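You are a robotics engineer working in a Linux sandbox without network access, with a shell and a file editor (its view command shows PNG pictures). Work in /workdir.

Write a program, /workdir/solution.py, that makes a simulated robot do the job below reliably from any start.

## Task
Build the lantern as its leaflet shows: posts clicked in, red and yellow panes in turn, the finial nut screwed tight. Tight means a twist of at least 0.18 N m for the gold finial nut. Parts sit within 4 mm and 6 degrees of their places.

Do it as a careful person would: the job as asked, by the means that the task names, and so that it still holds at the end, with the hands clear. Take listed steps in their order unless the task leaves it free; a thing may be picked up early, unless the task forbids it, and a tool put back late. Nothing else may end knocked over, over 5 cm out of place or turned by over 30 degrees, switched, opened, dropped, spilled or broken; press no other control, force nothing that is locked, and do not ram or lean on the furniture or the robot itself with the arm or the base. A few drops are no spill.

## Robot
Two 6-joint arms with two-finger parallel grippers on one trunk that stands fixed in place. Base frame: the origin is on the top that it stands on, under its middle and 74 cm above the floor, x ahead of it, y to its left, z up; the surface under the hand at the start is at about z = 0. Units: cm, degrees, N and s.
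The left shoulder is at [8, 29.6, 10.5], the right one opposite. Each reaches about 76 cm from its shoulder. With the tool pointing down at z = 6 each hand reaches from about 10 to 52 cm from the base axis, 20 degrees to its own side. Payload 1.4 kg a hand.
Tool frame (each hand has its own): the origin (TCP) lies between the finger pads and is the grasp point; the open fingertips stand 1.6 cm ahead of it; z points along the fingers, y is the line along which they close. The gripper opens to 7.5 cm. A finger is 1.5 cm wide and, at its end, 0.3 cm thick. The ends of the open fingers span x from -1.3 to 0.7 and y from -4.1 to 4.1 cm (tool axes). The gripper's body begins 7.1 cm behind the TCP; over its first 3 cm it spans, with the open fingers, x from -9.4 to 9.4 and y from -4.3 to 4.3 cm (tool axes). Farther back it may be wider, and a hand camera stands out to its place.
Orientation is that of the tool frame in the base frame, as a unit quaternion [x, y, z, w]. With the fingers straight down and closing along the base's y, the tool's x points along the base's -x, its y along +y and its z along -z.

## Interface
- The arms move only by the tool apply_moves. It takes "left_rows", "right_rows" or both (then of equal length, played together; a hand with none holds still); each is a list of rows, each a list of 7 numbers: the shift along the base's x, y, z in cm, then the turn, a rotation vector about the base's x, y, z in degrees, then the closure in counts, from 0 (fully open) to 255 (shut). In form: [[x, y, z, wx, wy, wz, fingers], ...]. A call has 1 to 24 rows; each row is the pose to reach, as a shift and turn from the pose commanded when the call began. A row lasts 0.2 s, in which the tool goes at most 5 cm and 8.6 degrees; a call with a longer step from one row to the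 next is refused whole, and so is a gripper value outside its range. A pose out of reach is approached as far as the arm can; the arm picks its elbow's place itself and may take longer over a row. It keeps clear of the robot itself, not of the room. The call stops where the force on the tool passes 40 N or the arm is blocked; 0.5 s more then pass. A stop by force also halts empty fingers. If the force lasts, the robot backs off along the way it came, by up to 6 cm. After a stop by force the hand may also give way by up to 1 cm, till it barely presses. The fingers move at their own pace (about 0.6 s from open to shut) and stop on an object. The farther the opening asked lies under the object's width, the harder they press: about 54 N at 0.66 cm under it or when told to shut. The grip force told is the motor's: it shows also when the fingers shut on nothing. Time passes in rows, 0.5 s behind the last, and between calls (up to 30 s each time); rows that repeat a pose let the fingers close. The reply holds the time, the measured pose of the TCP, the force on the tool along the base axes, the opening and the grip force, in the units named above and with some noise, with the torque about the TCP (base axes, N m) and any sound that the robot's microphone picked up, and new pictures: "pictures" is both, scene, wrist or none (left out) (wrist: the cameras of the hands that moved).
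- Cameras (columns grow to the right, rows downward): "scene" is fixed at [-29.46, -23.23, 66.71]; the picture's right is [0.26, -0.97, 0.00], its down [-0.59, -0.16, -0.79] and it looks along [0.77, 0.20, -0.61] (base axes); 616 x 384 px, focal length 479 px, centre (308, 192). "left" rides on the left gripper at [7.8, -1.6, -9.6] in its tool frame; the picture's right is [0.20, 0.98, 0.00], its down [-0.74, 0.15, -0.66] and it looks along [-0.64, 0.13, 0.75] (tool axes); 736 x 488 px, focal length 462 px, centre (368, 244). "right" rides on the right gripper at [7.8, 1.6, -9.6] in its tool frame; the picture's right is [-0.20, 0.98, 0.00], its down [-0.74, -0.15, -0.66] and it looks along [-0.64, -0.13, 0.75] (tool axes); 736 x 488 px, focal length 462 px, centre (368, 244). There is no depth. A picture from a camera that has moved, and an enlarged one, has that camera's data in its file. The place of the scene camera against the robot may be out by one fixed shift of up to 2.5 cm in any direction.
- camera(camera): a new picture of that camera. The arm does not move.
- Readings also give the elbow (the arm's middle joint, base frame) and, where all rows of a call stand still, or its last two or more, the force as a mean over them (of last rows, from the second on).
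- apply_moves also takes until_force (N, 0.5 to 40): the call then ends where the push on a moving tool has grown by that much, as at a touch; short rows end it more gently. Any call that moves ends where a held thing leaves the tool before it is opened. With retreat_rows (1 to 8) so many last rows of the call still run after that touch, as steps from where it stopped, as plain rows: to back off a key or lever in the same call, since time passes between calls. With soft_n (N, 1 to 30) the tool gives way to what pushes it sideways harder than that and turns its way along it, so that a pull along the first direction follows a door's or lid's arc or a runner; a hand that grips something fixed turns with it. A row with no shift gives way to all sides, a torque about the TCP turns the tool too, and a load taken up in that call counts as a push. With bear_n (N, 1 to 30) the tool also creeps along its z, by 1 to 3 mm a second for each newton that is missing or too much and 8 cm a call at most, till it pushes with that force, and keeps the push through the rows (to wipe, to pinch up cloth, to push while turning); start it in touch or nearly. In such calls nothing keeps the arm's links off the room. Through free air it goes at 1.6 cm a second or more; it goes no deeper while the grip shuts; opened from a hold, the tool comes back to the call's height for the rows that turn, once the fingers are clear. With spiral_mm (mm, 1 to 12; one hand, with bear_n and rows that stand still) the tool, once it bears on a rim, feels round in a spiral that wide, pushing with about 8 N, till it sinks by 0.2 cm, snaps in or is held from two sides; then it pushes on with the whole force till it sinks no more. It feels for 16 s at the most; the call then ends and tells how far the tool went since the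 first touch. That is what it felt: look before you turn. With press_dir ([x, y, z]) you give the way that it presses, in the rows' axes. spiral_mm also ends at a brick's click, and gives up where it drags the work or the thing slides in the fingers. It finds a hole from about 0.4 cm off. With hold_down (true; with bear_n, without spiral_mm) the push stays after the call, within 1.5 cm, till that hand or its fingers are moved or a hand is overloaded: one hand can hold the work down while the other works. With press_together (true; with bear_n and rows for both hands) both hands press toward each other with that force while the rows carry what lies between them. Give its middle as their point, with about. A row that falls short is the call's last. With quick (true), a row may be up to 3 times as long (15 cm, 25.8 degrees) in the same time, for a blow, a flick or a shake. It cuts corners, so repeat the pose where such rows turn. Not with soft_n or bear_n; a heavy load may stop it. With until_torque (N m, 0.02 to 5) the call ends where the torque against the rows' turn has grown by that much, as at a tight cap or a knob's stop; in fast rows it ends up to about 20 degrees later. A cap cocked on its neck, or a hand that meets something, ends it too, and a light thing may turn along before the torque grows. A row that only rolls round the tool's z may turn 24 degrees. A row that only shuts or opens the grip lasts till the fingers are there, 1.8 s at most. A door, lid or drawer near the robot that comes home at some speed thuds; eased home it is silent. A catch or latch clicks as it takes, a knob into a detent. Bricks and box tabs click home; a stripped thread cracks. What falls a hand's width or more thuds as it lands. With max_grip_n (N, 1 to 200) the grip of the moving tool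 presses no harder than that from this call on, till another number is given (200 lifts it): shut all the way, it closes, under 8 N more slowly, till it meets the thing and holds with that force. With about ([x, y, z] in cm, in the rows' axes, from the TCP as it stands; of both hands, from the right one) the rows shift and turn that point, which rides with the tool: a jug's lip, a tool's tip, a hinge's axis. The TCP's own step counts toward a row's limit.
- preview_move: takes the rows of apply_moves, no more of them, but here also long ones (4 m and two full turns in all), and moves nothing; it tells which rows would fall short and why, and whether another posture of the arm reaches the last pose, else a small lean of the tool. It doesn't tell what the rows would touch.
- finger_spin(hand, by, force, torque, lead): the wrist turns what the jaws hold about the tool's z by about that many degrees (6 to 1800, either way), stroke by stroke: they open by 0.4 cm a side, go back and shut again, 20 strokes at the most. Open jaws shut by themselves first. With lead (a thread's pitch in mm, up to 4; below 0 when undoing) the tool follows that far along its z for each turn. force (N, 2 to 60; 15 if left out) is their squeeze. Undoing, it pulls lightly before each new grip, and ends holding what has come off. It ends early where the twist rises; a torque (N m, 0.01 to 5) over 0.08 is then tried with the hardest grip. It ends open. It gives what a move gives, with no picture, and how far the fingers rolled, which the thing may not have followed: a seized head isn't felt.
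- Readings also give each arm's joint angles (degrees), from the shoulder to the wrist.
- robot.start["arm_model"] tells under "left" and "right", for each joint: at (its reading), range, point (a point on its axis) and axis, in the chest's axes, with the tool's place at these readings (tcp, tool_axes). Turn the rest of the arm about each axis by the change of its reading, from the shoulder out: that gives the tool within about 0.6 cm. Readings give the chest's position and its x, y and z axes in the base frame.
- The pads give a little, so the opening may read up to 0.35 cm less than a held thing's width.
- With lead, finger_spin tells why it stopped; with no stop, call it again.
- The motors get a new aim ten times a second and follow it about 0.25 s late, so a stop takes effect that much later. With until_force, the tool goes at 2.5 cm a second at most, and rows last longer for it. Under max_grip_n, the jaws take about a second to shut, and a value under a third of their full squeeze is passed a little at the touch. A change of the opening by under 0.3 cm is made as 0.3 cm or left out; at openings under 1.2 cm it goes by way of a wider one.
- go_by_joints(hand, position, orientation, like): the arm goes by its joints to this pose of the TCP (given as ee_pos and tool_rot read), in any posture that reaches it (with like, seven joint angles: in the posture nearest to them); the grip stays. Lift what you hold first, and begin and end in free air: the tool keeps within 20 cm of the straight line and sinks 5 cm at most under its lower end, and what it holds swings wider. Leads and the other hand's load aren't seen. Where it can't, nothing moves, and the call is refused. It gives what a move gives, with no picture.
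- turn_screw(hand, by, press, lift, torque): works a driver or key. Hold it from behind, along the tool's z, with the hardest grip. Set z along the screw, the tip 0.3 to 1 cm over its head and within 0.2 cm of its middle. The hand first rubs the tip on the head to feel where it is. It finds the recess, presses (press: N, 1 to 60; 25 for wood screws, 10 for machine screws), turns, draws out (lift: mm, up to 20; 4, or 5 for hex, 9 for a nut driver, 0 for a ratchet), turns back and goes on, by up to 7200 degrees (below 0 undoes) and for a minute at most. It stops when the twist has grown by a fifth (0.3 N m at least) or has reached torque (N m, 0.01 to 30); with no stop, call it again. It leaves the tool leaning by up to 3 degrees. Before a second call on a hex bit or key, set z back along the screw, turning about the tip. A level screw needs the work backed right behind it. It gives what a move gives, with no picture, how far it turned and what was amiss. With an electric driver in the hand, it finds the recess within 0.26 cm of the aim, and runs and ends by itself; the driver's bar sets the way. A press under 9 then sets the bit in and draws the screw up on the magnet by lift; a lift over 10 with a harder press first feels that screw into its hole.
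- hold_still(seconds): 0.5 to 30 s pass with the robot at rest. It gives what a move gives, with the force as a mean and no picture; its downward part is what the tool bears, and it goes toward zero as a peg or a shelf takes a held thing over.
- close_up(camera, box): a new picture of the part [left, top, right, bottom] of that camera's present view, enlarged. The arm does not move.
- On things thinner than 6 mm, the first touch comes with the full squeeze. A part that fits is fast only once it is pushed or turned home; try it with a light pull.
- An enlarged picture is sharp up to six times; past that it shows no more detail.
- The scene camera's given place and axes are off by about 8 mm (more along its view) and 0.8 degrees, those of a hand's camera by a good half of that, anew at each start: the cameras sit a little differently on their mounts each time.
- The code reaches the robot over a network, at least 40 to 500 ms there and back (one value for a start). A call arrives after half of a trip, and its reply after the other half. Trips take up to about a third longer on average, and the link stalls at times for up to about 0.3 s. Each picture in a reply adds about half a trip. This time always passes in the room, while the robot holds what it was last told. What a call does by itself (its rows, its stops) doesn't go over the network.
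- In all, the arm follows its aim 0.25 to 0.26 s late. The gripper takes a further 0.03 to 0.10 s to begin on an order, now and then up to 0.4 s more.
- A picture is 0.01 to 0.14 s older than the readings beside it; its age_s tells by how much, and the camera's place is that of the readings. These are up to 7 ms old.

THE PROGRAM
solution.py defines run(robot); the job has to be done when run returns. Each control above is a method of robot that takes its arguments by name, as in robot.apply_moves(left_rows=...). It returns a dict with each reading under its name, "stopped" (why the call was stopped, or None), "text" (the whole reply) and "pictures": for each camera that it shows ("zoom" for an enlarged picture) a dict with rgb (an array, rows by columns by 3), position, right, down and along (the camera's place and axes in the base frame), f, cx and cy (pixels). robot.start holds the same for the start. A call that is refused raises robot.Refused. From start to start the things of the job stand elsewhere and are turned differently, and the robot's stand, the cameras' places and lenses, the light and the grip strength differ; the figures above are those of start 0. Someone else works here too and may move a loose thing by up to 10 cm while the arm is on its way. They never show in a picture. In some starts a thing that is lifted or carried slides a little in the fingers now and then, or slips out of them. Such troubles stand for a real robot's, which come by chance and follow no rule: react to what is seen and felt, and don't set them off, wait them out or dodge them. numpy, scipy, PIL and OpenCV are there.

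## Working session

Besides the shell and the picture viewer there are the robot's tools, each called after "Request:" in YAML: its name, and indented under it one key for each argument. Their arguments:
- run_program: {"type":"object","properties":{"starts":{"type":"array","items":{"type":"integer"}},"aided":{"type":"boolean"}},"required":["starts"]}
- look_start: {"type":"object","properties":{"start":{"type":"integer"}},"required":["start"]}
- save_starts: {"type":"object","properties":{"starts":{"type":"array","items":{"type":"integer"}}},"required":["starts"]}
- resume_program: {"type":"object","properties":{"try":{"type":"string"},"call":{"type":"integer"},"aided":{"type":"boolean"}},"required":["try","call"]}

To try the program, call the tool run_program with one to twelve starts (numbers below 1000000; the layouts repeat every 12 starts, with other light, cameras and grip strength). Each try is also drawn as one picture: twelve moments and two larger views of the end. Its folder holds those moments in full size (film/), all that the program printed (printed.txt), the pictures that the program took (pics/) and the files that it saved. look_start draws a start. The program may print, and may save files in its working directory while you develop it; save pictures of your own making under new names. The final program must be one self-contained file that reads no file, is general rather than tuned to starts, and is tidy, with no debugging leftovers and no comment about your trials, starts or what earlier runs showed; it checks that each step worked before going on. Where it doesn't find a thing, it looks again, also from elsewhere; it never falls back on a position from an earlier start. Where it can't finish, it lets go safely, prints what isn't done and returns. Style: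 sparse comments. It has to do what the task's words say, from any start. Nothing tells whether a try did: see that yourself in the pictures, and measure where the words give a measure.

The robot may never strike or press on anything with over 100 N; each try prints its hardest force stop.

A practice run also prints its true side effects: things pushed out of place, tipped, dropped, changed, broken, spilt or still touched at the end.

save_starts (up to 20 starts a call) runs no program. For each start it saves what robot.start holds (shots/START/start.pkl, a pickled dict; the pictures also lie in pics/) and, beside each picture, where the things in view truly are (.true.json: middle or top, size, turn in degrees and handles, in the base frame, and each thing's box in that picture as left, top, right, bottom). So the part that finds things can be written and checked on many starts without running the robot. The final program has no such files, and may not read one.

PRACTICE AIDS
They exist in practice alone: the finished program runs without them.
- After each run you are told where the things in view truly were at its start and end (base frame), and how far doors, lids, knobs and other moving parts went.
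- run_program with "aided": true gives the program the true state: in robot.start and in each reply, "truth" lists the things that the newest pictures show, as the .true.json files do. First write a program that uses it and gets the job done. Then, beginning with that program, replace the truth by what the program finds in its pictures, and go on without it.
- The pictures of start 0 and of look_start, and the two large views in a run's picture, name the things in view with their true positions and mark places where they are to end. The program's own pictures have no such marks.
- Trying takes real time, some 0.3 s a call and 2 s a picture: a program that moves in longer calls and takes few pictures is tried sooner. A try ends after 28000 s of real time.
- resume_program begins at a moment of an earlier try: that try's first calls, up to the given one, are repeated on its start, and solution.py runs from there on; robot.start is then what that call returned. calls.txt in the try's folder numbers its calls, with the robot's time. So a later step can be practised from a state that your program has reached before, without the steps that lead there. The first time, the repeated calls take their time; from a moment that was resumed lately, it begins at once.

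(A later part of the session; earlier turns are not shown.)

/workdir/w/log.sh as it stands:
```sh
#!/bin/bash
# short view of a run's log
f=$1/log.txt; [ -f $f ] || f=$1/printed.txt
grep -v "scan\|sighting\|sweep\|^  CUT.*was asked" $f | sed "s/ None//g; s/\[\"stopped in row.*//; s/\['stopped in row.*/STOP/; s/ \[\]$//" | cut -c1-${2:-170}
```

```bash
cd /workdir && cat src/g_job.py
```

```text
# ----------------------------------------------------------------- handling

# Points that the watching hand should see, from the mouth of each seat.
SIGHTS = {"post": [(0, 0, 0.2), (0, 0, 0.9), (0, 0, 2), (0, 0, 5)], "ring": [(0, 0, -6), (0, 0, -0.5), (0, 0, 0.5), (0, 0, 2)],
          "red": [(x, 0, z) for x in (-2.2, 2.2) for z in (0.3, 1, 4, 8)], "nut": [(0, 0, z) for z in (-0.4, 0.5, 1.5, 3)],
          "roof": [(0, 0, -7), *lathe([(1.5, 10)], 6), *lathe([(-11, 10)], 3)]}
SIGHTS["yellow"] = SIGHTS["red"]
IN_GRIP_PUSH, THUMB_PUSH, TWIST, PITCH = 26, 40, 0.3, 0.125
ASIDE = 0.17 * np.array([(0, 0), (1, 0), (-1, 0), (0, 1), (0, -1), (2, 0), (-2, 0), (1, 1), (-1, -1), (1, -1), (-1, 1)])


def in_grip(part, askew=0.7, square=True):
    """What is known of a part's pose in the fingers: it can slide and swing between them, but a pane stays square to them."""
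    T = part.T.copy()
    if square and part.kind in PRINT:
        T = pose(R=expm(np.cross(T[:3, :3] @ np.round(T[1, :3]), (0, 1, 0)))) @ T
    A = np.kron(np.eye(2), T[:3, :3])
    cov = np.linalg.inv(A.T @ spread([0.2, 0.04, 0.2], [askew, 0.5, askew]) @ A)
    about, pinch = T[1, :3], inv(T)[:3, 3]
    sway = rad(3) * np.r_[np.cross(pinch, about), about]
    cov[5, 5] += rad(4) ** 2 * (part.kind == "roof")
    return T, np.linalg.inv(cov + np.outer(sway, sway))


def trace_slide(fit, part):
    """A new fit for a part that has slid or swung far in the fingers, if there is a clearly better one; else the old."""
    start, poses, tried = fit.free[part][0], [node.T for node in fit.nodes], []
    trials = [(sway, np.eye(4), 0.1) for sway in (4, -4, 13, -13)]
    trials += [(sway, pose((0, 0, z)), 0.1) for sway, z in product((0, -9, 9, -18, 18), (0, -0.7, 0.7, -1.4, 1.4, -2))]
    if part.kind in PRINT and abs(start[1, 0]) > 0.7:  # held by its edges, a pane can also sit twisted
        trials += [(sway, orbit(np.eye(4), np.array([x, 0, 0]), twist), 3)
                   for sway, x, twist in product((0, -5, 5), (-2.5, 0, 2.5), (-6, 6, -13, 13))]
    for sway, change, askew in trials:
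        part.T = pose(R=ry(sway)) @ start @ change
        alone = Fit([(view, [part]) for view, _ in fit.looks], {part: in_grip(part, askew, False)}, fit.things)
        share, length = alone.refine((0.5, 0.25)).support()
        tried.append((share * length / (length + 8), part.T))
    part.T = max(tried, key=lambda trial: trial[0])[1]
    new = Fit(fit.looks, {**fit.free, part: in_grip(part, square=False)}, fit.things).refine((0.25, 0.15))
    if new.support([part])[0] > fit.support([part])[0] + 0.09:
        return new
    for node, T in zip(fit.nodes, poses):
        node.T = T
    return fit


class Job:
    def __init__(self, robot):
        self.robot, self.room = robot, Room(robot)
        self.survey, self.base, self.steps, self.plan = Survey(self.room), None, [], None
        self.fumbles = self.retries = 0

    def fix(self, arms, anchor, cm, loose=None, glance=False):
        """Looks with these hands and refines their poses, the anchor's and those of the parts on it or in a hand."""
        family = self.room.family(anchor)
        held = [arm.held for arm in arms if arm.held]
        free = {arm.hand: (arm.hand.T.copy(), spread(0.4 * cm, 0.6 * cm)) for arm in arms}
        free.update({part: in_grip(part) for part in held})
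        free.update({part: (part.rest, spread(0.3, 4) if part is loose else spread(0.1, 1)) for part in family if part.parent})
        free[anchor] = resting(anchor, 0.4 * cm, 12 * cm) if anchor.kind == "nut" or anchor.axis[2] < 0.9 else resting(anchor, 0.15, 0.6)
        views = [arm.look(extent(family + held, 1.5)) for arm in arms]
        close = [arm.look(extent(held, 1)) for arm in arms if held and not arm.held and cm <= 0.5]
        fit = Fit([(view, family + held) for view in views + close], free, self.room.in_sight())
        before = {node: node.T for node in free}
        keep(self, fit)  #D
        coarse = Fit([(view, family) for view in views], free, fit.things)
        fit.best_of(lambda: fit.refine([c for c in (1.2, 0.8, 0.5) if c <= cm] + [0.25, 0.15]),
                    lambda: coarse.rough(1.5 * cm) and fit.refine())
        for part in held:
            if fit.support([part])[0] < (0.9 if part.kind in PRINT else 0.6) and not glance:
                old = fit  #D
                fit = trace_slide(fit, part)
                print("  slid", np.round([old.support([part])[0], fit.support([part])[0]], 2), np.round(apart(before[part], part.T), 1)) if fit is not old else 0  #D
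        report(self, fit, ("glance " if glance else "fix ") + anchor.kind)  #D
        (share, length), least = fit.support(family), 0.55 if cm > 0.5 else 0.45
        wrong = any(s < least - 0.1 and n > 25 for s, n in (fit.support(family, view) for view in views))
        if glance or wrong or share < least or length < 15:
            for node, T in before.items():
                node.T = T
            if wrong or not glance:
                raise Trouble(f"the {anchor.kind} is not seen where it was")
        for arm in arms:
            arm.trust()
        return fit

    def glance(self, arm, anchor):
        """A check on the way that the anchor is still there."""
        return lambda: arm.sees(arm.hand.T, extent([anchor])).any() and self.fix([arm], anchor, 1.2, glance=True)

    def vantage(self, arm, work, q, points):
        """Rates postures q of the other arm for watching the points while this arm goes through the postures work."""
        other = self.room.other(arm)
        T, gap = other.true(q)[0], other.clearance(q, 7.5, beside=[*work, arm.q])
        eye = (T @ other.camera.T)[:, :3, 3]
        shut, wide = other.sees(T, points), other.sees(T, points, True)
        shown = np.where((wide.sum(1) > shut.sum(1))[:, None], wide, shut)
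        sight = points + unit(eye[:, None] - points)[:, None] * np.arange(1, 22, 0.4)[:, None, None]
        B, r = arm.balls(work[-1:], cargo=False)
        coarse = sight[:, ::2]
        shown &= (cdist(coarse.reshape(-1, 3), B[0]) > r + 0.2).all(1).reshape(coarse.shape[:3]).all(1)
        for thing in self.room.things:
            if arm.hand not in thing.chain() and norm(thing.place - points[0]) < 30:
                shown &= (gap_to(thing, sight) > 0.1).all(1) | (gap_to(thing, points) < 0)
        way, across = unit(points.mean(0) - eye), arm.true(work[-1])[0][:3, 1]
        score = (8 * shown.mean(1) + 4 * np.minimum(np.abs(way @ across), 0.8) - norm(points.mean(0) - eye, axis=1) / 20
                 - 2 * np.abs(way[:, 2] + 0.55) + np.minimum(gap, 3.5) / 2 + np.minimum(other.lowest(q), 16) / 5
                 - 2 * np.maximum(np.abs(q[:, 0]) - 1, 0))
        return score - (gap < 2) * (14 - 3 * gap), gap > 1.8

    def watch(self, arm, anchor, points, poses):
        """Sets the other hand where its camera sees the points while this one works at the poses, if there is a way."""
        other, work = self.room.other(arm), arm.solve(np.array(poses))[0]
        q = other.lookouts(points.mean(0))
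        q = np.r_[other.q[None], q[np.argsort(-other.clearance(q, 7.5, beside=work[-1:]))[:200]]]
        score, safe = self.vantage(arm, work, q, points)
        for scatter in (0.2, 0.15, 0.1):
            more = np.repeat(q[np.argsort(-score)[:15]], 10, 0) + other.random.normal(0, scatter, (150, 6))
            more = np.clip(more, *EASY)
            q, score, safe = (np.concatenate(x) for x in zip((q, score, safe), (more, *self.vantage(arm, work, more, points))))
        order = np.argsort(-score)
        T = other.true(q[order[safe[order]]])[0]
        print("  watch", len(T), score.max().round(1), (T[:1] @ other.camera.T)[:, :3, 3].round(), deg(q[order[0]]).round())  #D
        there = other.travel_to_one(T, self.glance(other, anchor))
        if there and other.sees(other.hand.T, points, True).sum() > other.sees(other.hand.T, points).sum():
            other.jaws(7.5)
        return there

    def spares(self, planner, many=False):
        kind = planner.part.kind
        if kind in ("ring", "roof", "nut"):
            return planner.table_seats(many)
        free = [seat for seat in self.room.seats if seat.takes(planner.part)]
        slots = [seat.twin() for seat in free if seat.holder is self.base and many and kind != "post"]
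        flat = planner.table_seats(many) if planner.part.parent is None else []
        return slots + flat + [seat for seat in free if seat.holder is not self.base]

    def best_move(self, parts, seat):
        """Of these parts the one to take for the seat, and the plan for its next move; or None."""
        planners = [Planner(self.room, part) for part in parts]
        plans = [planner.direct(seat) for planner in planners]
        for many in (False, True):
            for k, planner in enumerate(planners if max((plan.score for plan in plans), default=0) < 2 else []):
                plan = planner.detour(seat, self.spares(planner, many))
                if plan and plan.score - 3 > plans[k].score:
                    plans[k] = plan._replace(score=plan.score - 3)
        moves = [(part, plan) for part, plan in zip(parts, plans) if plan.score > -np.inf]
        return max(moves, key=lambda move: move[1].score, default=None)

    def choose(self, seat):
        """The next move for this seat. Parts that lie about or are at a stopover come before those in the racks.

        A part on the table that the fingers can't get at is first shoved into the open; then there is no move yet.
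        A slot that no pane can be brought to gets one from another slot.
        """
        parts = [part for part in self.room.of(seat.kind) if part not in [s.part for s in self.steps]]
        about = [part for part in parts if part.parent in (None, self.base)]
        move = self.best_move(about, seat) if self.fumbles < 3 else None
        self.fumbles %= 3
        if not move and any(self.shove(part) for part in about if part.parent is None):
            return None
        move = move or self.best_move([part for part in parts if part not in about], seat)
        if not move and parts and seat.kind in PRINT:
            move = self.best_move([s.part for s in self.steps if s.kind == seat.kind and s.part], seat)
        if not move:
            raise Trouble(f"no way to grasp the {seat.kind} and bring it in" if parts else f"no {seat.kind} is to be seen")
        return move

    def shove(self, part):
        """Pushes a part toward open table with the shut fingertips; tells whether there was a way to."""
        push = Planner(self.room, part).shove()
        if not push:
            return False
        arm, T, shift = push
        print("SHOVE", part.kind, arm.name, T[:3, 3], shift)  #D
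        self.park(self.room.other(arm))
        arm.jaws(0)
        arm.travel(backed(shifted(T, 0.4 * UP), 5))
        if arm.slide(shifted(T, 0.8 * UP), 0.8, until_force=20):
            arm.settle(shifted(T, 0.6 * UP), 0.15, 2)
            self.touch(arm, lambda d=(0, 0, 0): shifted(T, d), 0)
            arm.nudge(max(arm.lag() - 0.1, 0) * UP)
            arm.nudge(shift, 0.5, until_force=20)
            show(arm, f"shoved {(arm.hand.T - T)[:3, 3].round(1)}")  #D
        part.T = shifted(part.T, (arm.hand.T - T)[:3, 3] * (1, 1, 0))
        arm.slide(shifted(arm.hand.T, 3 * UP - 0.7 * unit(shift)))
        self.room.lose(part)
        self.look_over()
        return True

    def look_over(self):
        self.park(*self.room.arms)
        self.survey.review()

    def onward(self, arm, seats):
        """A new plan for the part that is already in the hand: into one of these seats, a spare one, or onto the table.

        The more often this grasp has failed, the sooner the part is put down.
        """
        planner, self.retries = Planner(self.room, arm.held), self.retries + 1
        choices = seats, self.spares(planner), self.spares(planner, True), planner.table_seats(True, (30, 60, 90))
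        for seats in choices[3 if self.retries > 3 else self.retries // 3:]:
            plans = [planner.as_held(arm, self.plan.hold, s) for s in seats if not s.part]
            if plans and max(plan.score for plan in plans) > -np.inf:
                return max(plans, key=lambda plan: plan.score)
        raise Trouble(f"no place to bring the {arm.held.kind} to")

    def approach(self, part, plan):
        """Brings the open hand before the part, whose frame is first turned into the like one that the plan means."""
        arm, anchor, spin = plan.arm, part.chain()[-1], inv(part.world()) @ plan.pick @ inv(plan.grasp)
        part.T, part.rest = part.T @ spin, part.rest @ spin
        self.park(self.room.other(arm))
        arm.jaws(plan.hold.opening)
        arm.travel(backed(plan.pick, 5), self.glance(arm, anchor))
        self.fix([arm], anchor, 1.2)
        if arm.solve(np.array([backed(part.world() @ plan.grasp, cm) for cm in (0, 1.5)]))[1].min() < 1:
            raise Trouble(f"the {part.kind} lies otherwise than planned")

    def grasp(self, part, plan):
        arm, hold, goal = plan.arm, plan.hold, lambda d=(0, 0, 0): shifted(part.world() @ plan.grasp, d)
        self.approach(part, plan)
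        try:
            if not (arm.slide(backed(goal(), 1.5)) and arm.settle(backed(goal(), 1.5), 0.15, 1)):
                raise Trouble(f"the hand was stopped near the {part.kind}")
            seen = self.fix([arm], part.chain()[-1], 0.5).support([part])[0]
            feels = bool(hold.low) and not part.parent
            T = goal(feels * (0.7 - hold.low) * UP)
            if not ((part.parent or arm.nudge(T[:3, 3] - arm.hand.place, 0.3, until_force=25)) and arm.settle(T, 0.1, 3)):
                self.fumbles = 3
                raise Trouble(f"the hand was stopped at the {part.kind}")
            if feels:
                self.touch(arm, goal, hold.low)
            if arm.lag() > 0.5:
                arm.nudge((arm.lag() - 0.2) * UP)
            arm.jaws(0, max_grip_n=hold.grip)
            show(arm, "closed")  #D
            if not max(hold.width - 0.5, 0.15) < arm.width < hold.width + 0.4:
                if seen < 0.4:
                    self.room.lose(part)
                raise Trouble(f"the fingers did not get the {part.kind}")
        except Trouble:
            self.withdraw(plan)
            raise

    def take(self, part, plan):
        arm = plan.arm
        self.fumbles += 1
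        self.grasp(part, plan)
        self.fumbles = self.retries = 0
        self.room.unseat(part)
        part.attach(arm.hand)
        part.T[1, 3] -= apply(part.T, (0, 0, plan.hold.height))[1]
        arm.held, arm.span = part, arm.width
        arm.nudge((0, 0, 3), 0.7)

    def withdraw(self, plan):
        plan.arm.jaws(plan.hold.opening)
        plan.arm.slide(backed(plan.arm.hand.T, 5))

    def aim(self, part, plan):
        """A function that gives the tool's pose with the part at a shift from its seat."""
        seat = plan.seat
        now = inv(seat.node.world()) @ plan.place @ part.T
        wanted = min(seat.poses, key=lambda T: apart(T, now)[1])
< truncated lines 266-285 >
...ak
        aside = rz(heading(arm.hand.place - self.room.other(arm).camera.place))[:, :2] @ aside
        arm.steady(goal(over + aside))
        return lambda d=(0, 0, 0): goal(aside + d)

    def lower(self, arm, goal, z, step=0.4, **options):
        """Lowers the part to z over its seat; tells whether it followed."""
        force = arm.force[2]
        ran = arm.nudge(goal((0, 0, z))[:3, 3] - arm.hand.place, step, **options)
        show(arm, f"lower {z:.1f} at {(arm.hand.T - goal())[:3, 3].round(2)}")  #D
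        return ran and (arm.hand.T - goal())[2, 3] - z < (0.45 if arm.force[2] - force < 4 else 0.28)

    def creep(self, arm, goal, z):
        """Like lower, but in small steps that each steer the part's foot back over its seat."""
        foot, lag, height = arm.held.T[:3, 3], arm.lag(), lambda: (arm.hand.T - goal())[2, 3]
        for _ in range(8):
            miss = apply(arm.to_read(goal()), foot) - apply(arm.reading, foot)
            bears = not arm.nudge((*miss[:2] / 2, -0.2)) or arm.force[2] > 14
            if bears or arm.lag() - lag > 0.45 or height() < z + 0.15:
                break
        show(arm, f"creep {z:.1f} at {(arm.hand.T - goal())[:3, 3].round(2)}")  #D
        return not bears and height() < z + 0.35

    def seek(self, arm, goal):
        """Feels round for the rod with a part that hangs on it, for as long as the part sinks; tells whether it is down."""
        heights = [np.inf, (arm.hand.T - goal())[2, 3]]
        while 0.5 < heights[-1] < heights[-2] - 0.5:
            arm.play([arm.command] * 2, bear_n=10, spiral_mm=4, press_dir=[0, 0, -1])
            show(arm, f"seek at {(arm.hand.T - goal())[:3, 3].round(2)}")  #D
            arm.command = arm.reading.copy()
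            heights.append((arm.hand.T - goal())[2, 3])
        return heights[-1] < 0.5

    def enter(self, plan, goal):
        """Lowers the part into its seat. After a miss it aims aside, first along the watching camera's sight."""
        arm, seat = plan.arm, plan.seat
        arm.clicked = False
        for aside in ASIDE * (1.7 if seat.kind == "roof" else 1):
            aimed, within = self.hover(plan, goal, aside), max(seat.mouth - 0.8, 0)
            if self.creep(arm, aimed, within) if seat.kind in PRINT else self.lower(arm, aimed, within, 0.3):
                for z in (1, -0.05) if seat.kind == "ring" else (-0.05,):
                    self.lower(arm, aimed, z, 0.5, until_force=18)
            if (arm.hand.T - goal())[2, 3] < 0.5 or seat.kind == "roof" and self.seek(arm, goal):
                return aimed()
            arm.slide(goal(seat.shifts()[-1]), 0.5)
        raise Trouble(f"the {seat.kind} does not go in")

    def press(self, arm, T, most):
        """Presses straight down over the pose T till a click is heard, and eases off."""
        for _ in range(16):
            if arm.clicked or arm.force[2] > most or arm.hand.place[2] < T[2, 3] - 0.5:
                break
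            ran = arm.settle(pose((*T[:2, 3], arm.hand.place[2] - 0.3), T[:3, :3]), 0, 1)
            show(arm, f"press at {(arm.hand.T - T)[:3, 3].round(2)} {apart(arm.hand.T, T)[1]:.1f}")  #D
            if not ran:
                break
        arm.slide(arm.hand.T, 0.5)

    def thumb(self, arm, post):
        """Presses a post home with the shut fingertips."""
        back = arm.hand.T
        tip = apply(pose(R=back[:3, :3]), [(-0.4, 0, 1.4), (0.65, 0, 1.4)])
        goal = lambda z: pose(apply(post.world(), (0, 0, 9 + z)) - tip[np.argmin(tip[:, 2])], back[:3, :3])
        arm.jaws(0, max_grip_n=200)
        arm.slide(goal(1.2))
        arm.settle(goal(0.6), 0.08)
        arm.clicked = False
        self.press(arm, goal(0), THUMB_PUSH)
        arm.slide(goal(1.2), 0.5)
        arm.slide(back)

    def let_go(self, plan, T, loose=False):
        """Notes that the part is now in its seat, at T."""
        part, plan.arm.held = plan.arm.held, None
        part.parent, part.T, plan.seat.part, plan.seat.loose = None, T, part, loose
        part.attach(plan.seat.holder)
        part.rest = part.T.copy()

    def confirm(self, plan):
        """Sees that the part sits in its seat."""
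        seat, part = plan.seat, plan.seat.part
        fit = self.fix([plan.arm, self.room.other(plan.arm)], seat.holder, 0.8, loose=part)
        part.T[2, 3] = max(part.T[2, 3], part.rest[2, 3])
        middle = (0, 0, BULK[part.kind][-1][3] / 2)
        cm, degrees = norm(apply(part.T, middle) - apply(part.rest, middle)), angle(part.axis, UP)
        if part.kind == "roof":
            degrees = 2 * apart(part.T, part.rest)[1]
        print("  confirm", part.kind, np.round(fit.support([part]), 2), round(cm, 2), round(degrees, 1), true_of(self, part))  #D
        if fit.support([part])[0] < 0.45 or cm > 0.6 or degrees > 8:
            if fit.support([part])[0] < 0.6:
                self.room.lose(part)
            seat.part, part.rest = None, part.T.copy()
            raise Trouble(f"the {part.kind} does not sit right")

    def set_down(self, part, plan):
        arm, seat, goal = plan.arm, plan.seat, self.aim(part, plan)
        self.park(self.room.other(arm))
        arm.travel(goal(seat.shifts()[0]))
        if arm.slide(goal(seat.shifts()[-1]), 0.5, until_force=20):
            self.lower(arm, goal, -0.15, 0.3)
        self.let_go(plan, goal() @ part.T if seat.settled is None else seat.node.world() @ seat.settled)
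        self.withdraw(plan)

    def put(self, part, plan):
        arm, seat, goal = plan.arm, plan.seat, self.aim(part, plan)
        if not seat.holder:
            return self.set_down(part, plan)
        points = apply(seat.node.world(), np.array(SIGHTS[part.kind]) + (0, 0, seat.mouth))
        poses = [backed(goal(), 5), *(move @ goal() for move in seat.moves()), goal((0, 0, seat.mouth))]
        self.park(self.room.other(arm))
        arm.travel(goal(seat.shifts()[0]), self.glance(arm, seat.holder))
        if not self.watch(arm, seat.holder, points, poses):
            arm.park()
            self.watch(arm, seat.holder, points, poses)
            arm.travel(goal(seat.shifts()[0]))
        self.sight(arm, seat.holder, 1.2)
        clicks = part.kind == "post" and seat.holder is self.base
        try:
            for d in seat.shifts()[:-1]:
                arm.settle(goal(d), 0.2, 2)
            if part.kind == "nut":
                return self.thread(plan, goal)
            home = self.enter(plan, goal)
            if clicks:
                self.press(arm, home, IN_GRIP_PUSH)
        except Trouble:
            if arm.held:
                for d in seat.shifts()[::-1]:
                    arm.slide(goal(d), 0.8)
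            raise
        self.let_go(plan, goal() @ part.T, clicks and not arm.clicked)
        self.withdraw(plan)
        self.confirm(plan)

    def touch(self, arm, goal, below=0.2):
        """Lowers the tool toward the goal till it bears on something; gives its pose there."""
        lag, force, height = arm.lag(), arm.force[2], lambda: (arm.hand.T - goal())[2, 3]
        for _ in range(14):
            ran = arm.settle(goal((0, 0, height() - 0.15)), 0, 1)
            show(arm, f"touch {(arm.hand.T - goal())[:3, 3].round(2)}")  #D
            if not ran or arm.lag() - lag > 0.3 or arm.force[2] > max(force, 2) + 9 or height() < -below:
                break
        return goal((0, 0, height()))

    def stroke_ends(self, arm, T, centre):
        """How far the hand can turn from the pose T about the rod, clockwise and back."""
        q, room = arm.solve(orbit(T, centre, np.arange(-130, 131, 5)))
        ok = (room > 5) & (np.abs(q[:, 4]) < 1.2) & (arm.clearance(q, 4.6, False, self.room.family(self.base)) > 0.5)
        on, back = (5 * np.argmin(np.r_[side, False]) for side in (ok[25::-1], ok[27:]))
        on = min(on, max(65, 130 - back))
        return -on, min(back, 130 - on)

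    def thread(self, plan, goal):
        """Starts the nut on the rod, and tries with a light pull whether it has caught."""
        arm, nut = plan.arm, plan.arm.held
        for aside in ASIDE:
            aimed = self.hover(plan, goal, aside)
            arm.nudge((0, 0, 0.4))
            free, T = arm.lag(), self.touch(arm, aimed)
            centre = (T @ nut.T)[:3, 3]
            end, start = self.stroke_ends(arm, T, centre)
            end = max(end, -FIRST_TURN)
            arm.swing(shifted(T, -0.2 * UP), centre, end, until_torque=TWIST)
            show(arm, f"first turn {end} {start} free {free:.2f}")  #D
            arm.slide(shifted(orbit(T, centre, end), 0.5 * UP))
            show(arm, "pull")  #D
            if arm.lag() < free - 0.17:
                arm.slide(orbit(T, centre, end))
                self.let_go(plan, orbit(T, centre, end) @ nut.T, True)
                return self.screw(plan, T)
            arm.swing(shifted(T, 0.5 * UP), centre, min(start, 30))
            arm.swing(shifted(T, 0.8 * UP), centre, 0)
        raise Trouble("the nut does not catch on the thread")

    def tighten(self, arm, T, centre, end, friction):
        """Turns the nut on in small steps; tells whether its twist, less the joints' friction, came up to TWIST."""
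        for degrees in np.arange(arm.turned(T) - 2, end - 5, -2)[:12]:
            arm.play([arm.to_read(orbit(T, centre, degrees))] * 2)
            show(arm, f"tighten {degrees:.0f} {friction:.2f}")  #D
            if arm.torque[2] - friction > TWIST:
                print(f"The nut's twist is {arm.torque[2] - friction:.2f} N m.")
                return True
        return False

    def screw(self, plan, T):
        """Screws the nut tight in strokes from the tool pose T. It bears down a little, so that the base does not turn along."""
        arm, seat, nut = plan.arm, plan.seat, plan.seat.part
        centre, top, turned, friction, tight = nut.place, nut.T[2, 3], 0, [0.1], False
        other = self.room.other(arm)
        level = T = shifted(T, (centre[2] + plan.hold.height - apply(T, (0, 0, 1.2))[2]) * UP)
        arm.jaws(plan.hold.opening)
        try:
            other.travel_to_one(other.parking()[None])
            end, start = self.stroke_ends(arm, T, centre)
            print("  strokes", end, start, centre)  #D
            while not tight:
                if turned > 9 * 360 or start - end < 40:
                    raise Trouble("the nut does not come tight")
                nut.T[2, 3] = nut.rest[2, 3] = max(top - turned / 360 * PITCH, NUT_SEAT)
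                level = shifted(T, (max(nut.T[2, 3], min(top, NUT_SEAT + 0.35)) - top) * UP)
                arm.swing(level, centre, start)
                arm.settle(orbit(level, centre, start), 0.1, 1)
                arm.jaws(0, max_grip_n=plan.hold.grip)
                bearing = shifted(level, -0.3 * UP)
                ran = 2.1 < arm.width < 3.1 and arm.swing(bearing, centre, end, until_torque=0.22)
                show(arm, f"turn {start - arm.turned(T):.0f} {turned:.0f}")  #D
                if not 2.1 < arm.width < 3.1:
                    raise Trouble("the nut is not between the fingers")
                if ran and arm.torque[2] < np.median(friction) + 0.15:
                    friction.append(arm.torque[2])
                else:
                    tight = self.tighten(arm, bearing, centre, end, np.median(friction))
                    peek(self, "tightened")  #D
                turned += max(start - arm.turned(T), 20)
                arm.jaws(plan.hold.opening)
        finally:
            arm.jaws(plan.hold.opening)
            arm.swing(level, centre, 0)
            self.withdraw(plan)
        nut.T[2, 3] = nut.rest[2, 3] = NUT_SEAT
        seat.loose = False
        self.confirm(plan)

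    def secure(self, seat):
        """Comes back to a post that has not clicked, or to a nut that is not tight."""
        part = seat.part
        self.plan = plan = Planner(self.room, part).in_place(seat)
        if plan.score == -np.inf:
            raise Trouble(f"no way to get at the {part.kind}")
        if part.kind == "nut":
            self.grasp(part, plan)
            return self.screw(plan, plan.arm.hand.T)
        self.approach(part, plan)
        for _ in range(2):
            self.thumb(plan.arm, part)
            seat.loose = not plan.arm.clicked
            self.confirm(plan)
            if not seat.loose:
                return
        print("A post was pressed hard, but no click was heard.")
        seat.loose = False

    def park(self, *arms):
        """Parks these arms; if one finds no way, the other arm makes room first."""
        for arm in arms:
            try:
                arm.park()
            except Trouble:
                self.room.other(arm).make_room()
                arm.park()

    def open_seats(self):
        return [seat for seat in self.steps if not seat.part or seat.loose]

    def advance(self, seat):
        """One move toward filling this seat."""
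        part = self.plan and self.plan.arm.held
        if part:
            self.plan = self.onward(self.plan.arm, [seat] if self.plan.hold.use == "final" and part.kind == seat.kind else [])
        elif seat.part:
            return self.secure(seat)
        else:
            move = self.choose(seat)
            if not move:
                return
            part, self.plan = move
            tell_plan(self, seat)  #D
            self.take(part, self.plan)
        self.put(part, self.plan)

    def build(self):
        """Goes through the leaflet. After a setback, and at the end, it looks everything over."""
        self.base = self.base or self.survey.begin()
        self.steps = self.steps or lantern_seats(self.base, self.room.arms)
        self.room.seats += [s for s in self.steps if s not in self.room.seats]
        moves, unsure = Counter(), False
        while unsure or self.open_seats():
            seat = next(iter(self.open_seats()), None)
            moves[seat] += 1
            if moves[seat] > 24:
                raise Trouble("too many setbacks")
            try:
                if unsure:
                    self.look_over()
                    unsure = False
                else:
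                    checkpoint(self)  #D
                    self.room.whim = np.clip(0.4 * (moves[seat] - 3), 0, 2)
                    self.advance(seat)
                    unsure = not self.open_seats()
            except (Trouble, ValueError, self.robot.Refused) as trouble:
                traceback.print_exc() if not isinstance(trouble, Trouble) else 0  #D
                print("Setback:", trouble)
                unsure = True

    def leave(self):
        """Sets down what a hand still holds, and takes the hands clear."""
        for _ in range(3):
            try:
                if self.plan and self.plan.arm.held:
                    self.plan = self.onward(self.plan.arm, [])
                    self.put(self.plan.arm.held, self.plan)
                return self.park(*self.room.arms)
            except (Trouble, ValueError, self.robot.Refused) as trouble:
                print("Setback:", trouble)
```

```bash
cd /workdir && ls runs | grep '^06[234]' | tr '\n' ' '; echo; d=$(ls -d runs/064_*391*); w/log.sh $d 200 | sed -n '/first turn/,$p' | head -90
```

```text
062_start383 062_start384 062_start385 062_start386 062_start387 062_start388 063_start387 063_start399 064_start389 064_start390 064_start391 064_start392 064_start393 064_start394 064_start411 064_start423 
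  [727] first turn -60 65 free 0.12 right lag [0.3 0.9 2.4] F [-3.5 -3.4 -6.8] tq [-0.04 -0.08  0.07] w 2.53
  [728] pull right lag [-1.7 -1.8 -2.3] F [ -3.   -3.4 -13.2] tq [ 0.07 -0.16  0.03] w 2.53
  strokes -65 65 [ 31.85 -10.65  14.23]
  [735] turn 130 0 right lag [-2.8 -4.1  1.5] F [-3.3 -5.3 -5.9] tq [ 0.28 -0.23  0.1 ] w 2.49
  [740] turn 129 130 right lag [-3.5 -4.   1.9] F [-2.1 -1.7 -1. ] tq [ 0.09 -0.08  0.08] w 2.49
  [745] turn 130 259 right lag [-2.5 -4.4  2.7] F [-3.9 -5.2  0.2] tq [ 0.33 -0.21  0.08] w 2.49
  [750] turn 130 389 right lag [-3.5 -3.8  2.5] F [-2.8 -3.8  0.2] tq [-0.02  0.19  0.06] w 2.49
  [755] turn 130 518 right lag [-4.  -3.5  2.3] F [-1.4 -5.7  0.1] tq [0.08 0.14 0.07] w 2.49
  [760] turn 130 648 right lag [-3.9 -3.8  1.8] F [ 0.8 -0.3  1.3] tq [0.35 0.   0.11] w 2.49
  [765] turn 129 777 right lag [-3.7 -4.   1.8] F [-2.1 -3.6  0.3] tq [0.   0.06 0.1 ] w 2.49
  [770] turn 130 907 right lag [-3.2 -4.   2.6] F [-0.3 -1.   0.6] tq [ 0.25 -0.11  0.09] w 2.49
  [775] turn 130 1036 right lag [-3.8 -3.4  1.8] F [-3.9 -5.1 -2.3] tq [ 0.35 -0.07  0.09] w 2.49
  [780] turn 130 1166 right lag [-3.1 -4.1  2.4] F [-4.7 -5.2  0.1] tq [ 0.36 -0.24  0.07] w 2.49
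  [785] turn 129 1296 right lag [-3.4 -3.6  1.8] F [-2.9 -3.5 -0.1] tq [-0.04  0.2   0.08] w 2.49
  [790] turn 130 1425 right lag [-3.3 -3.1  2.1] F [-5.4 -4.7 -4.5] tq [ 0.25 -0.32  0.09] w 2.49
  [795] turn 130 1554 right lag [-3.8 -3.3  2.2] F [-4.  -5.3 -0.6] tq [ 0.25 -0.16  0.05] w 2.49
  [800] turn 129 1684 right lag [-2.8 -3.8  2.1] F [-1.8 -2.7  1. ] tq [-0.15  0.16  0.08] w 2.49
  [805] turn 128 1813 right lag [-3.5 -3.4  2.8] F [2.9 1.2 5.8] tq [-0.04  0.24  0.3 ] w 2.49
  [806] tighten -65 0.08 right lag [-2.7 -3.9  2.7] F [ 0.6 -0.8  2.6] tq [-0.13  0.16  0.2 ] w 2.49
  [807] tighten -67 0.08 right lag [-2.9 -3.5  2.6] F [-3.5 -4.1 -0.1] tq [ 0.06 -0.07  0.24] w 2.49
  [808] tighten -69 0.08 right lag [-2.8 -4.   2.5] F [-2.6 -2.4  0.2] tq [-0.09  0.09  0.28] w 2.49
  CUT right 813 q [ 34.   7.  89.  75.  17. -62.] tcp [ 31.54 -10.96  15.82] cam [ 31.2  -21.49  22.24] elbow [10.21, -27.08, 36.69] F [-0.4  1.4  0.2] ["right joints allow a turn about the tool's z o
  [813] turn 9 1945 right lag [0. 0. 0.] F [-0.4  1.4  0.2] tq [-0.09 -0.11 -0.2 ] w 2.49 STOP
  [814] tighten 54 0.08 right lag [-3.2 -0.9  1.5] F [2.1 0.7 7.6] tq [0.   0.16 0.23] w 2.49
  [815] tighten 52 0.08 right lag [-3.  -1.   1.6] F [ 1.9 -0.3  4.3] tq [ 0.02 -0.05  0.36] w 2.49
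  [816] tighten 50 0.08 right lag [-3.  -0.9  1.7] F [2.5 0.1 6.2] tq [0.04 0.03 0.49] w 2.49
The nut's twist is 0.41 N m.
  [823] fix base: 0.00:0 all 0.50:177 | 0.00:0 all 0.00:0 palm(2.6,0.3) palm(0.0,0.0) base(0.6,0.4)
Setback: the base is not seen where it was
  review base 0.88 [0.3 4. ] [0.7 0.9 0.8]
  review pane rack 0.98 [0.3 0.2] [1.]
  review post rack 0.93 [0.1 0.4] [1.]
The lantern is built.
cpu 72 MB 250 calls 846 pics 193 t 1321.3
```

```bash
cd /workdir && sed -n 258,292p src/g_job.py; grep -n "def lantern_seats" -A22 src/e_plan.py; grep -n "FIRST_TURN" src/*.py; grep -n "def swing" -B1 -A25 src/d_arm.py
```

```text
        plan.arm.jaws(plan.hold.opening)
        plan.arm.slide(backed(plan.arm.hand.T, 5))

    def aim(self, part, plan):
        """A function that gives the tool's pose with the part at a shift from its seat."""
        seat = plan.seat
        now = inv(seat.node.world()) @ plan.place @ part.T
        wanted = min(seat.poses, key=lambda T: apart(T, now)[1])
        if seat.holder and TURNS[part.kind] > 6:
            wanted = wanted @ pose(R=rz(heading((inv(wanted) @ now)[:3, 0])))
        return lambda d=(0, 0, 0): shifted(seat.node.world() @ wanted @ inv(part.T), d)

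    def sight(self, arm, holder, cm):
        """Both hands look at the held part and at where it is to go."""
        fit = self.fix([arm, self.room.other(arm)], holder, cm)
        if fit.support([arm.held])[0] < 0.4:
            raise Trouble(f"the {arm.held.kind} is not seen well in the fingers")

    def hover(self, plan, goal, aside=(0, 0)):
        """Brings the part just over the mouth of its seat, or a little aside of it; gives the goal so shifted."""
        arm, over = plan.arm, plan.seat.shifts()[-1]
        for _ in range(4):
            arm.settle(goal(over), 0.1, 2)
            before = arm.hand.place - goal(over)[:3, 3]
            self.sight(arm, plan.seat.holder, 0.5)
            print("  miss", np.round(apart(arm.hand.T, goal(over)), 2), true_of(self, arm.held), true_of(self, plan.seat.holder))  #D
            if norm(arm.hand.place - goal(over)[:3, 3] - before) < 0.25 and apart(arm.hand.T, goal(over))[1] < 2:
                break
        aside = rz(heading(arm.hand.place - self.room.other(arm).camera.place))[:, :2] @ aside
        arm.steady(goal(over + aside))
        return lambda d=(0, 0, 0): goal(aside + d)

    def lower(self, arm, goal, z, step=0.4, **options):
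        """Lowers the part to z over its seat; tells whether it followed."""
        force = arm.force[2]
83:def lantern_seats(base, arms):
84-    """The places of the parts, in the order of the leaflet. Slots near a shoulder come first, as they may need a stopover."""
85-    seats = [Seat("ring", base, pose((0, 0, DECK)), [(0, 0, 13.5), (0, 0, 12.2)], ROD_TOP - DECK)]
86-    seats += [Seat("post", base, pose(R=rz(a)) @ pose((CIRCLE, 0, 1.4)), [(0, 0, 3.2), (0, 0, 1.6)], 1.2)
87-              for a in range(0, 360, 60)]
88-    for kind, first in (("red", 30), ("yellow", 90)):
89-        slots = [Seat(kind, base, pose(R=rz(a)) @ pose((APOTHEM, 0, 1.1), rz(90)),
90-                      [rz(a) @ (2.6, 0, 2.5), (0, 0, 2.3), (0, 0, 1.9)], 1.5) for a in range(first, 360, 120)]
91-        seats += sorted(slots, key=lambda slot: min(norm(slot.node.place - arm.root) for arm in arms))
92-    return seats + [Seat("roof", base, pose((0, 0, ROOF_SEAT)), [(0, 0, 6.2), (0, 0, 4.6)], 3.65),
93-                    Seat("nut", base, pose((0, 0, ROD_TOP - 0.3)), [(0, 0, 2.2), (0, 0, 0.9)], 0.3,
94-                         turns=(30, -30, -FIRST_TURN))]
95-
96-
97-def rack_seats(rack):
98-    if rack.kind == "post rack":
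99-        return [Seat("post", rack, pose((x, y, 0.8)), [(0, 0, 3.2), (0, 0, 1.6)], 1.2) for x in (-3.5, 3.5) for y in (-7, 0, 7)]
100-    return [Seat("red", rack, pose((x, y, 0.5)), [(0, 0, 3.5), (0, 0, 1.9)], 1.5) for x, y in RACK_SLOTS]
101-
102-
103-class Planner:
104-    """Chooses arm and grasp, and where no single grasp will do, a place to set the part down in between."""
105-
src/e_plan.py:36:FIRST_TURN, LIFTS = 60, pose([(0, 0, 1.5), (0, 0, 3)])
src/e_plan.py:94:                         turns=(30, -30, -FIRST_TURN))]
src/g_job.py:446:            end = max(end, -FIRST_TURN)
376-
377:    def swing(self, T, centre, degrees, **options):
378-        """Round an upright axis, to the true pose T turned by so many degrees."""
379-        angles = np.linspace(self.turned(T), degrees, int(abs(degrees - self.turned(T)) / 7) + 2)[1:]
380-        return self.play(self.to_read(orbit(T, centre, angles)), **options)
381-
382-    def turned(self, T):
383-        return deg(logm(self.hand.T[:3, :3] @ T[:3, :3].T)[2])
384-
385-    def lag(self):
386-        """How much higher the tool stands than it is told to."""
387-        return self.reading[2, 3] - self.command[2, 3]
388-
389-    def settle(self, T, within=0.08, tries=3):
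390-        """To the true pose T, making up for the joints' give; tells whether nothing stopped it."""
391-        for _ in range(tries):
392-            goal = self.to_read(T)
393-            miss, twist = goal[:3, 3] - self.reading[:3, 3], logm(goal[:3, :3] @ self.reading[:3, :3].T)
394-            if norm(miss) < within and deg(norm(twist)) < 1:
395-                break
396-            aim = pose(self.command[:3, 3] + miss, expm(twist) @ self.command[:3, :3])
397-            self.play(line(self.command, aim, int(max(norm(miss), deg(norm(twist)) / 4)) + 1))
398-            if self.reply["stopped"]:
399-                return False
400-        return True
401-
402-    def steady(self, T):
```

```bash
cd /workdir && ls runs/062_start387 | head; ls runs/064_start391 | grep -v pkl | head; grep -h "confirm roof" runs/05[5-9]_*/log.txt runs/06[0-4]_*/log.txt 2>/dev/null | cut -c1-120 | head -70
```

```text
calls.txt
film.png
printed.txt
solution.py
calls.txt
f0055_0_glance_ring.jpg
f0057_0_fix_ring.jpg
f0060_0_fix_ring.jpg
f0072_0_fix_base.jpg
f0072_1_fix_base.jpg
f0077_0_fix_base.jpg
f0077_1_fix_base.jpg
f0077_2_fix_base.jpg
f0084_0_fix_base.jpg
  confirm roof [  0.88 378.42] 0.11 0.6 None
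  confirm roof [  0.86 355.55] 0.17 0.7 None
  confirm roof [  0.85 369.69] 0.32 0.9 None
  confirm roof [  0.84 406.93] 0.24 0.9 None
  confirm roof [  0.89 379.14] 0.17 0.9 None
  confirm roof [  0.87 403.52] 0.18 5.1 None
  confirm roof [  0.89 351.46] 0.07 1.1 None
  confirm roof [  0.9  364.68] 0.14 1.2 None
  confirm roof [  0.83 335.93] 0.1 1.5 None
  confirm roof [  0.86 385.83] 0.18 0.6 None
  confirm roof [  0.91 413.85] 0.14 0.2 None
  confirm roof [  0.92 376.12] 0.24 2.2 None
  confirm roof [  0.88 415.58] 0.18 6.1 None
  confirm roof [  0.87 372.84] 0.08 0.9 None
  confirm roof [  0.79 346.33] 0.11 0.8 None
  confirm roof [  0.89 376.23] 0.08 1.0 None
  confirm roof [  0.89 381.29] 0.15 0.9 None
  confirm roof [  0.89 364.8 ] 0.23 1.9 None
  confirm roof [  0.86 378.43] 0.26 0.9 None
  confirm roof [  0.88 377.99] 0.2 1.4 None
  confirm roof [  0.89 361.99] 0.15 0.7 None
  confirm roof [  0.86 374.35] 0.17 0.4 None
  confirm roof [  0.91 362.24] 0.07 0.5 None
  confirm roof [  0.88 387.06] 0.16 0.9 None
  confirm roof [  0.87 349.36] 0.15 0.5 None
  confirm roof [  0.88 363.03] 0.16 1.0 None
  confirm roof [  0.87 358.96] 0.23 0.6 None
  confirm roof [  0.89 352.3 ] 0.16 2.1 None
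  confirm roof [  0.88 357.28] 0.15 0.7 None
  confirm roof [  0.86 384.8 ] 0.18 1.6 ([0.3, 0.3, 0.2], [19.8, -12.8, 11.7], -114.0, 0)
  confirm roof [  0.78 335.72] 0.16 8.6 ([0.3, -0.4, 0.1], [20.2, -7.9, 11.7], -110.0, 0)
  confirm roof [  0.89 373.14] 0.16 0.9 ([0.3, -0.3, 0.1], [20.2, -8.0, 11.7], -113.0, 0)
  confirm roof [  0.87 361.47] 0.18 8.4 ([-0.2, -0.3, 0.1], [23.4, -10.5, 11.7], -82.0, 0)
  confirm roof [  0.9  344.33] 0.05 1.2 ([-0.3, -0.3, -0.1], [23.3, -10.6, 11.7], -86.0, 0)
  confirm roof [  0.87 348.45] 0.17 1.2 ([-0.5, 0.5, 0.1], [31.6, -10.7, 11.7], -154.0, 0)
  confirm roof [  0.89 354.64] 0.04 0.9 ([1.1, 0.5, -0.1], [20.8, -9.3, 11.7], -80.0, 0)
  confirm roof [  0.83 400.7 ] 0.23 1.8 None
  confirm roof [  0.88 360.49] 0.16 0.9 ([0.9, 0.3, 0.1], [27.2, -8.0, 11.7], -64.0, 0)
  confirm roof [  0.84 356.23] 0.21 0.3 ([1.1, 0.2, 0.2], [27.0, -7.9, 11.7], -63.0, 0)
  confirm roof [  0.89 360.12] 0.21 0.9 None
  confirm roof [  0.88 343.48] 0.05 1.1 None
  confirm roof [  0.88 430.6 ] 0.27 2.2 None
  confirm roof [  0.87 332.15] 0.16 9.4 None
  confirm roof [  0.81 368.53] 0.14 0.8 None
  confirm roof [  0.88 382.33] 0.13 0.6 None
  confirm roof [  0.89 369.95] 0.16 0.8 None
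  confirm roof [  0.84 370.79] 0.19 0.7 None
  confirm roof [  0.85 357.04] 0.13 0.7 None
```

```bash
cd /workdir && w/log.sh runs/064_start423 220 | grep -n -i "leant\|blocked\|\[75[0-9]\]\|\[76[0-2]\]\|Setback\|CUT" | head -40; tail -5 runs/064_start423/printed.txt | cut -c1-300
```

```text
267:  [755] creep 0.7 at [-0.06  0.1   0.8 ] right lag [0.8 1.2 3.3] F [ 0.4 -0.5  2.2] tq [0.   0.02 0.03] w 5.06
268:  [756] lower -0.1 at [-0.05 -0.04 -0.07] right lag [0.3 0.8 3.2] F [-0.7  1.4  3.7] tq [-0.05  0.01 -0.04] w 5.06
269:  CUT right 758 q [ 23. -54. 163.   8. -26.  10.] tcp [ 30.98 -26.16   9.9 ] cam [ 19.49 -24.8    6.82] elbow [-11.89, -37.72, 25.81] F [ 1.3 -1.2 -0.2] ["right joints allow a turn about the tool's z of: [100.0, -120.0]"
270:  [760] fix pane rack: 1.00:37 all 1.00:127 | 0.99:221 all 0.99:272 palm(0.7,0.1) palm(0.5,0.0) pane rack(0.1,0.1)
358:  CUT left 1006 q [-63.  26.  65.  69.  14. -34.] tcp [27.71 -7.5  15.6 ] cam [16.12 -3.46 20.92] elbow [12.19, 17.8, 34.18] F [-2.5  6.3  0.7] ["left joints allow a turn about the tool's z of: [160.0, -80.0]", 'stopped 
The lantern is built. [1039]
cpu 108 MB 248 [1039]
```

```bash
cd /workdir && w/log.sh runs/064_start423 260 | sed -n '245,285p' ; grep "CUT right 758" runs/064_start423/log.txt; sed -n '755,760p' runs/064_start423/calls.txt | cut -c1-400
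```

```text
  [667] fix pane rack: 0.97:91/0.97:119 all 0.97:211 | 1.00:239/1.00:61 all 1.00:300 | 0.99:278/1.00:108 all 0.99:387 palm(1.1,0.1) palm(0.3,0.1) yellow(0.1,0.3) pane rack(0.3,0.0)
  miss [0.13 0.59]
  [677] creep 0.7 at [0.3  0.04 1.43] right lag [ 3.  -0.1  5.6] F [1.8 0.7 4.2] tq [-0.07  0.04 -0.04] w 5.04
  [683] fix pane rack: 1.00:91/0.97:118 all 0.99:210 | 0.99:227/1.00:60 all 0.99:287 | 0.98:250/1.00:112 all 0.99:362 palm(0.7,0.3) palm(0.4,0.0) yellow(3.8,2.7) pane rack(0.2,0.1)
  miss [0.11 2.71]
  [688] fix pane rack: 0.98:92/0.98:119 all 0.98:211 | 0.99:240/1.00:54 all 0.99:294 | 0.99:273/1.00:99 all 0.99:372 palm(0.4,0.2) palm(0.3,0.1) yellow(0.2,0.4) pane rack(0.3,0.0)
  miss [0.12 0.64]
  [696] creep 0.7 at [ 0.2  -0.04  1.42] right lag [4.4 0.6 7.1] F [ 0.4 -0.2  5.3] tq [-0.06  0.13 -0.02] w 5.06
  [701] fix pane rack: 0.98:90/0.98:122 all 0.98:213 | 0.99:230/1.00:63 all 0.99:293 | 0.99:252/1.00:114 all 0.99:367 palm(0.3,0.1) palm(0.8,0.1) yellow(5.4,4.0) pane rack(0.3,0.1)
  miss [0.06 3.76]
  [706] fix pane rack: 0.92:92/0.95:121 all 0.94:213 | 0.99:241/1.00:58 all 0.99:299 | 0.99:272/1.00:105 all 0.99:377 palm(1.4,0.1) palm(0.4,0.0) yellow(0.3,0.7) pane rack(0.5,0.0)
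  miss [0.16 0.24]
  [714] creep 0.7 at [0.18 0.05 1.34] right lag [1.8 0.6 3.9] F [-0.2 -1.2  3.8] tq [-0.05  0.13  0.04] w 5.06
  [720] fix pane rack: 0.92:90/0.95:120 all 0.94:211 | 0.99:240/1.00:48 all 0.99:289 | 0.99:275/1.00:85 all 0.99:361 palm(0.4,0.1) palm(0.2,0.1) yellow(2.6,2.0) pane rack(0.1,0.1)
  miss [0.02 2.3 ]
  [725] fix pane rack: 0.86:70/0.94:119 all 0.91:190 | 0.99:235/1.00:58 all 0.99:294 | 0.99:272/1.00:101 all 0.99:374 palm(0.3,0.3) palm(0.4,0.1) yellow(0.3,0.6) pane rack(0.1,0.1)
  miss [0.07 0.29]
  [735] creep 0.7 at [0.29 0.14 1.39] right lag [2.2 0.7 5.8] F [ 0.2 -0.9  4. ] tq [0.01 0.13 0.05] w 5.06
  [741] fix pane rack: 0.82:74/0.93:125 all 0.89:200 | 0.99:238/1.00:47 all 0.99:286 | 0.99:268/1.00:84 all 0.99:353 palm(0.6,0.1) palm(0.1,0.1) yellow(3.6,2.8) pane rack(0.1,0.1)
  miss [0.1  2.94]
  [746] fix pane rack: 0.98:42/0.91:124 all 0.93:167 | 0.98:229/1.00:56 all 0.98:286 | 0.99:258/1.00:100 all 0.99:359 palm(0.5,0.1) palm(0.1,0.1) yellow(0.2,0.5) pane rack(0.3,0.1)
  miss [0.06 0.32]
  [755] creep 0.7 at [-0.06  0.1   0.8 ] right lag [0.8 1.2 3.3] F [ 0.4 -0.5  2.2] tq [0.   0.02 0.03] w 5.06
  [756] lower -0.1 at [-0.05 -0.04 -0.07] right lag [0.3 0.8 3.2] F [-0.7  1.4  3.7] tq [-0.05  0.01 -0.04] w 5.06
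  CUT right 758 q [ 23. -54. 163.   8. -26.  10.] tcp [ 30.98 -26.16   9.9 ] cam [ 19.49 -24.8    6.82] elbow [-11.89, -37.72, 25.81] F [ 1.3 -1.2 -0.2] ["right joints allow a turn about the tool's z of: [100.0, -120.0]", 'the right forearm leant on something,
  [760] fix pane rack: 1.00:37 all 1.00:127 | 0.99:221 all 0.99:272 palm(0.7,0.1) palm(0.5,0.0) pane rack(0.1,0.1)
  confirm yellow [  0.99 140.81] 0.15 1.7
CHECKPOINT 760 t=863
YELLOW  [28.5 -1.5  1.1] 8.8 right lean 10.0 10.0
  [765] fix pane rack: 0.94:168 all 0.95:223 palm(2.2,0.7) pane rack(0.1,0.3)
  [768] fix pane rack: 0.88:196 all 0.89:269 palm(1.0,0.1) pane rack(0.6,0.2)
  [771] closed right lag [-0.   0.5  1.1] F [-2.8 -0.6  0.6] tq [-0.01 -0.02  0.  ] w 0.31
  [774] glance base: 0.64:73/0.96:66 all 0.87:392 palm(2.4,0.4) yellow(0.2,0.4) base(0.2,0.0)
  watch 297 14.0 [[23. 29. 27.]] [-22. -15.  95.  76. -24.  46.]
  [778] fix base: 0.69:117/0.98:64 all 0.85:582 | 0.62:80/0.97:69 all 0.83:379 palm(3.0,0.4) palm(4.5,0.6) yellow(0.8,0.3) base(0.0,0.1)
  [785] fix base: 0.66:111/0.94:31 all 0.86:573 | 0.76:76/0.86:21 all 0.78:277 | 0.72:185/0.95:73 all 0.83:722 palm(1.3,0.2) palm(1.0,0.2) yellow(1.1,0.7) base(0.2,0.1)
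  miss [0.19 0.83]
  [794] creep 0.7 at [-0.01 -0.01  0.81] right lag [ 0.1 -0.7  1.9] F [1.  0.7 1.5] tq [-0.08  0.01  0.01] w 0.31
  [795] lower -0.1 at [-0.04  0.02  0.01] right lag [-0.4 -0.5  2.5] F [2.6 3.4 5.8] tq [-0.04 -0.11  0.02] w 0.31
  [799] fix base: 0.56:103 all 0.86:580 | 0.62:82 all 0.76:326 palm(0.4,0.1) palm(0.8,0.1) base(0.1,0.0)
  confirm yellow [ 1.   68.54] 0.02 0.3
  CUT right 758 q [ 23. -54. 163.   8. -26.  10.] tcp [ 30.98 -26.16   9.9 ] cam [ 19.49 -24.8    6.82] elbow [-11.89, -37.72, 25.81] F [ 1.3 -1.2 -0.2] ["right joints allow a turn about the tool's z of: [100.0, -120.0]", 'the right forearm leant on something, up to 25 N', 'stopped in row 4 (right hand): the arm was blocked (forearm on something outside); the commanded pose is now the measured one']
755 859.1 s apply_moves
756 860.1 s apply_moves
757 861.1 s apply_moves
758 862.8 s apply_moves
759 862.9 s camera
760 863.0 s close_up
```

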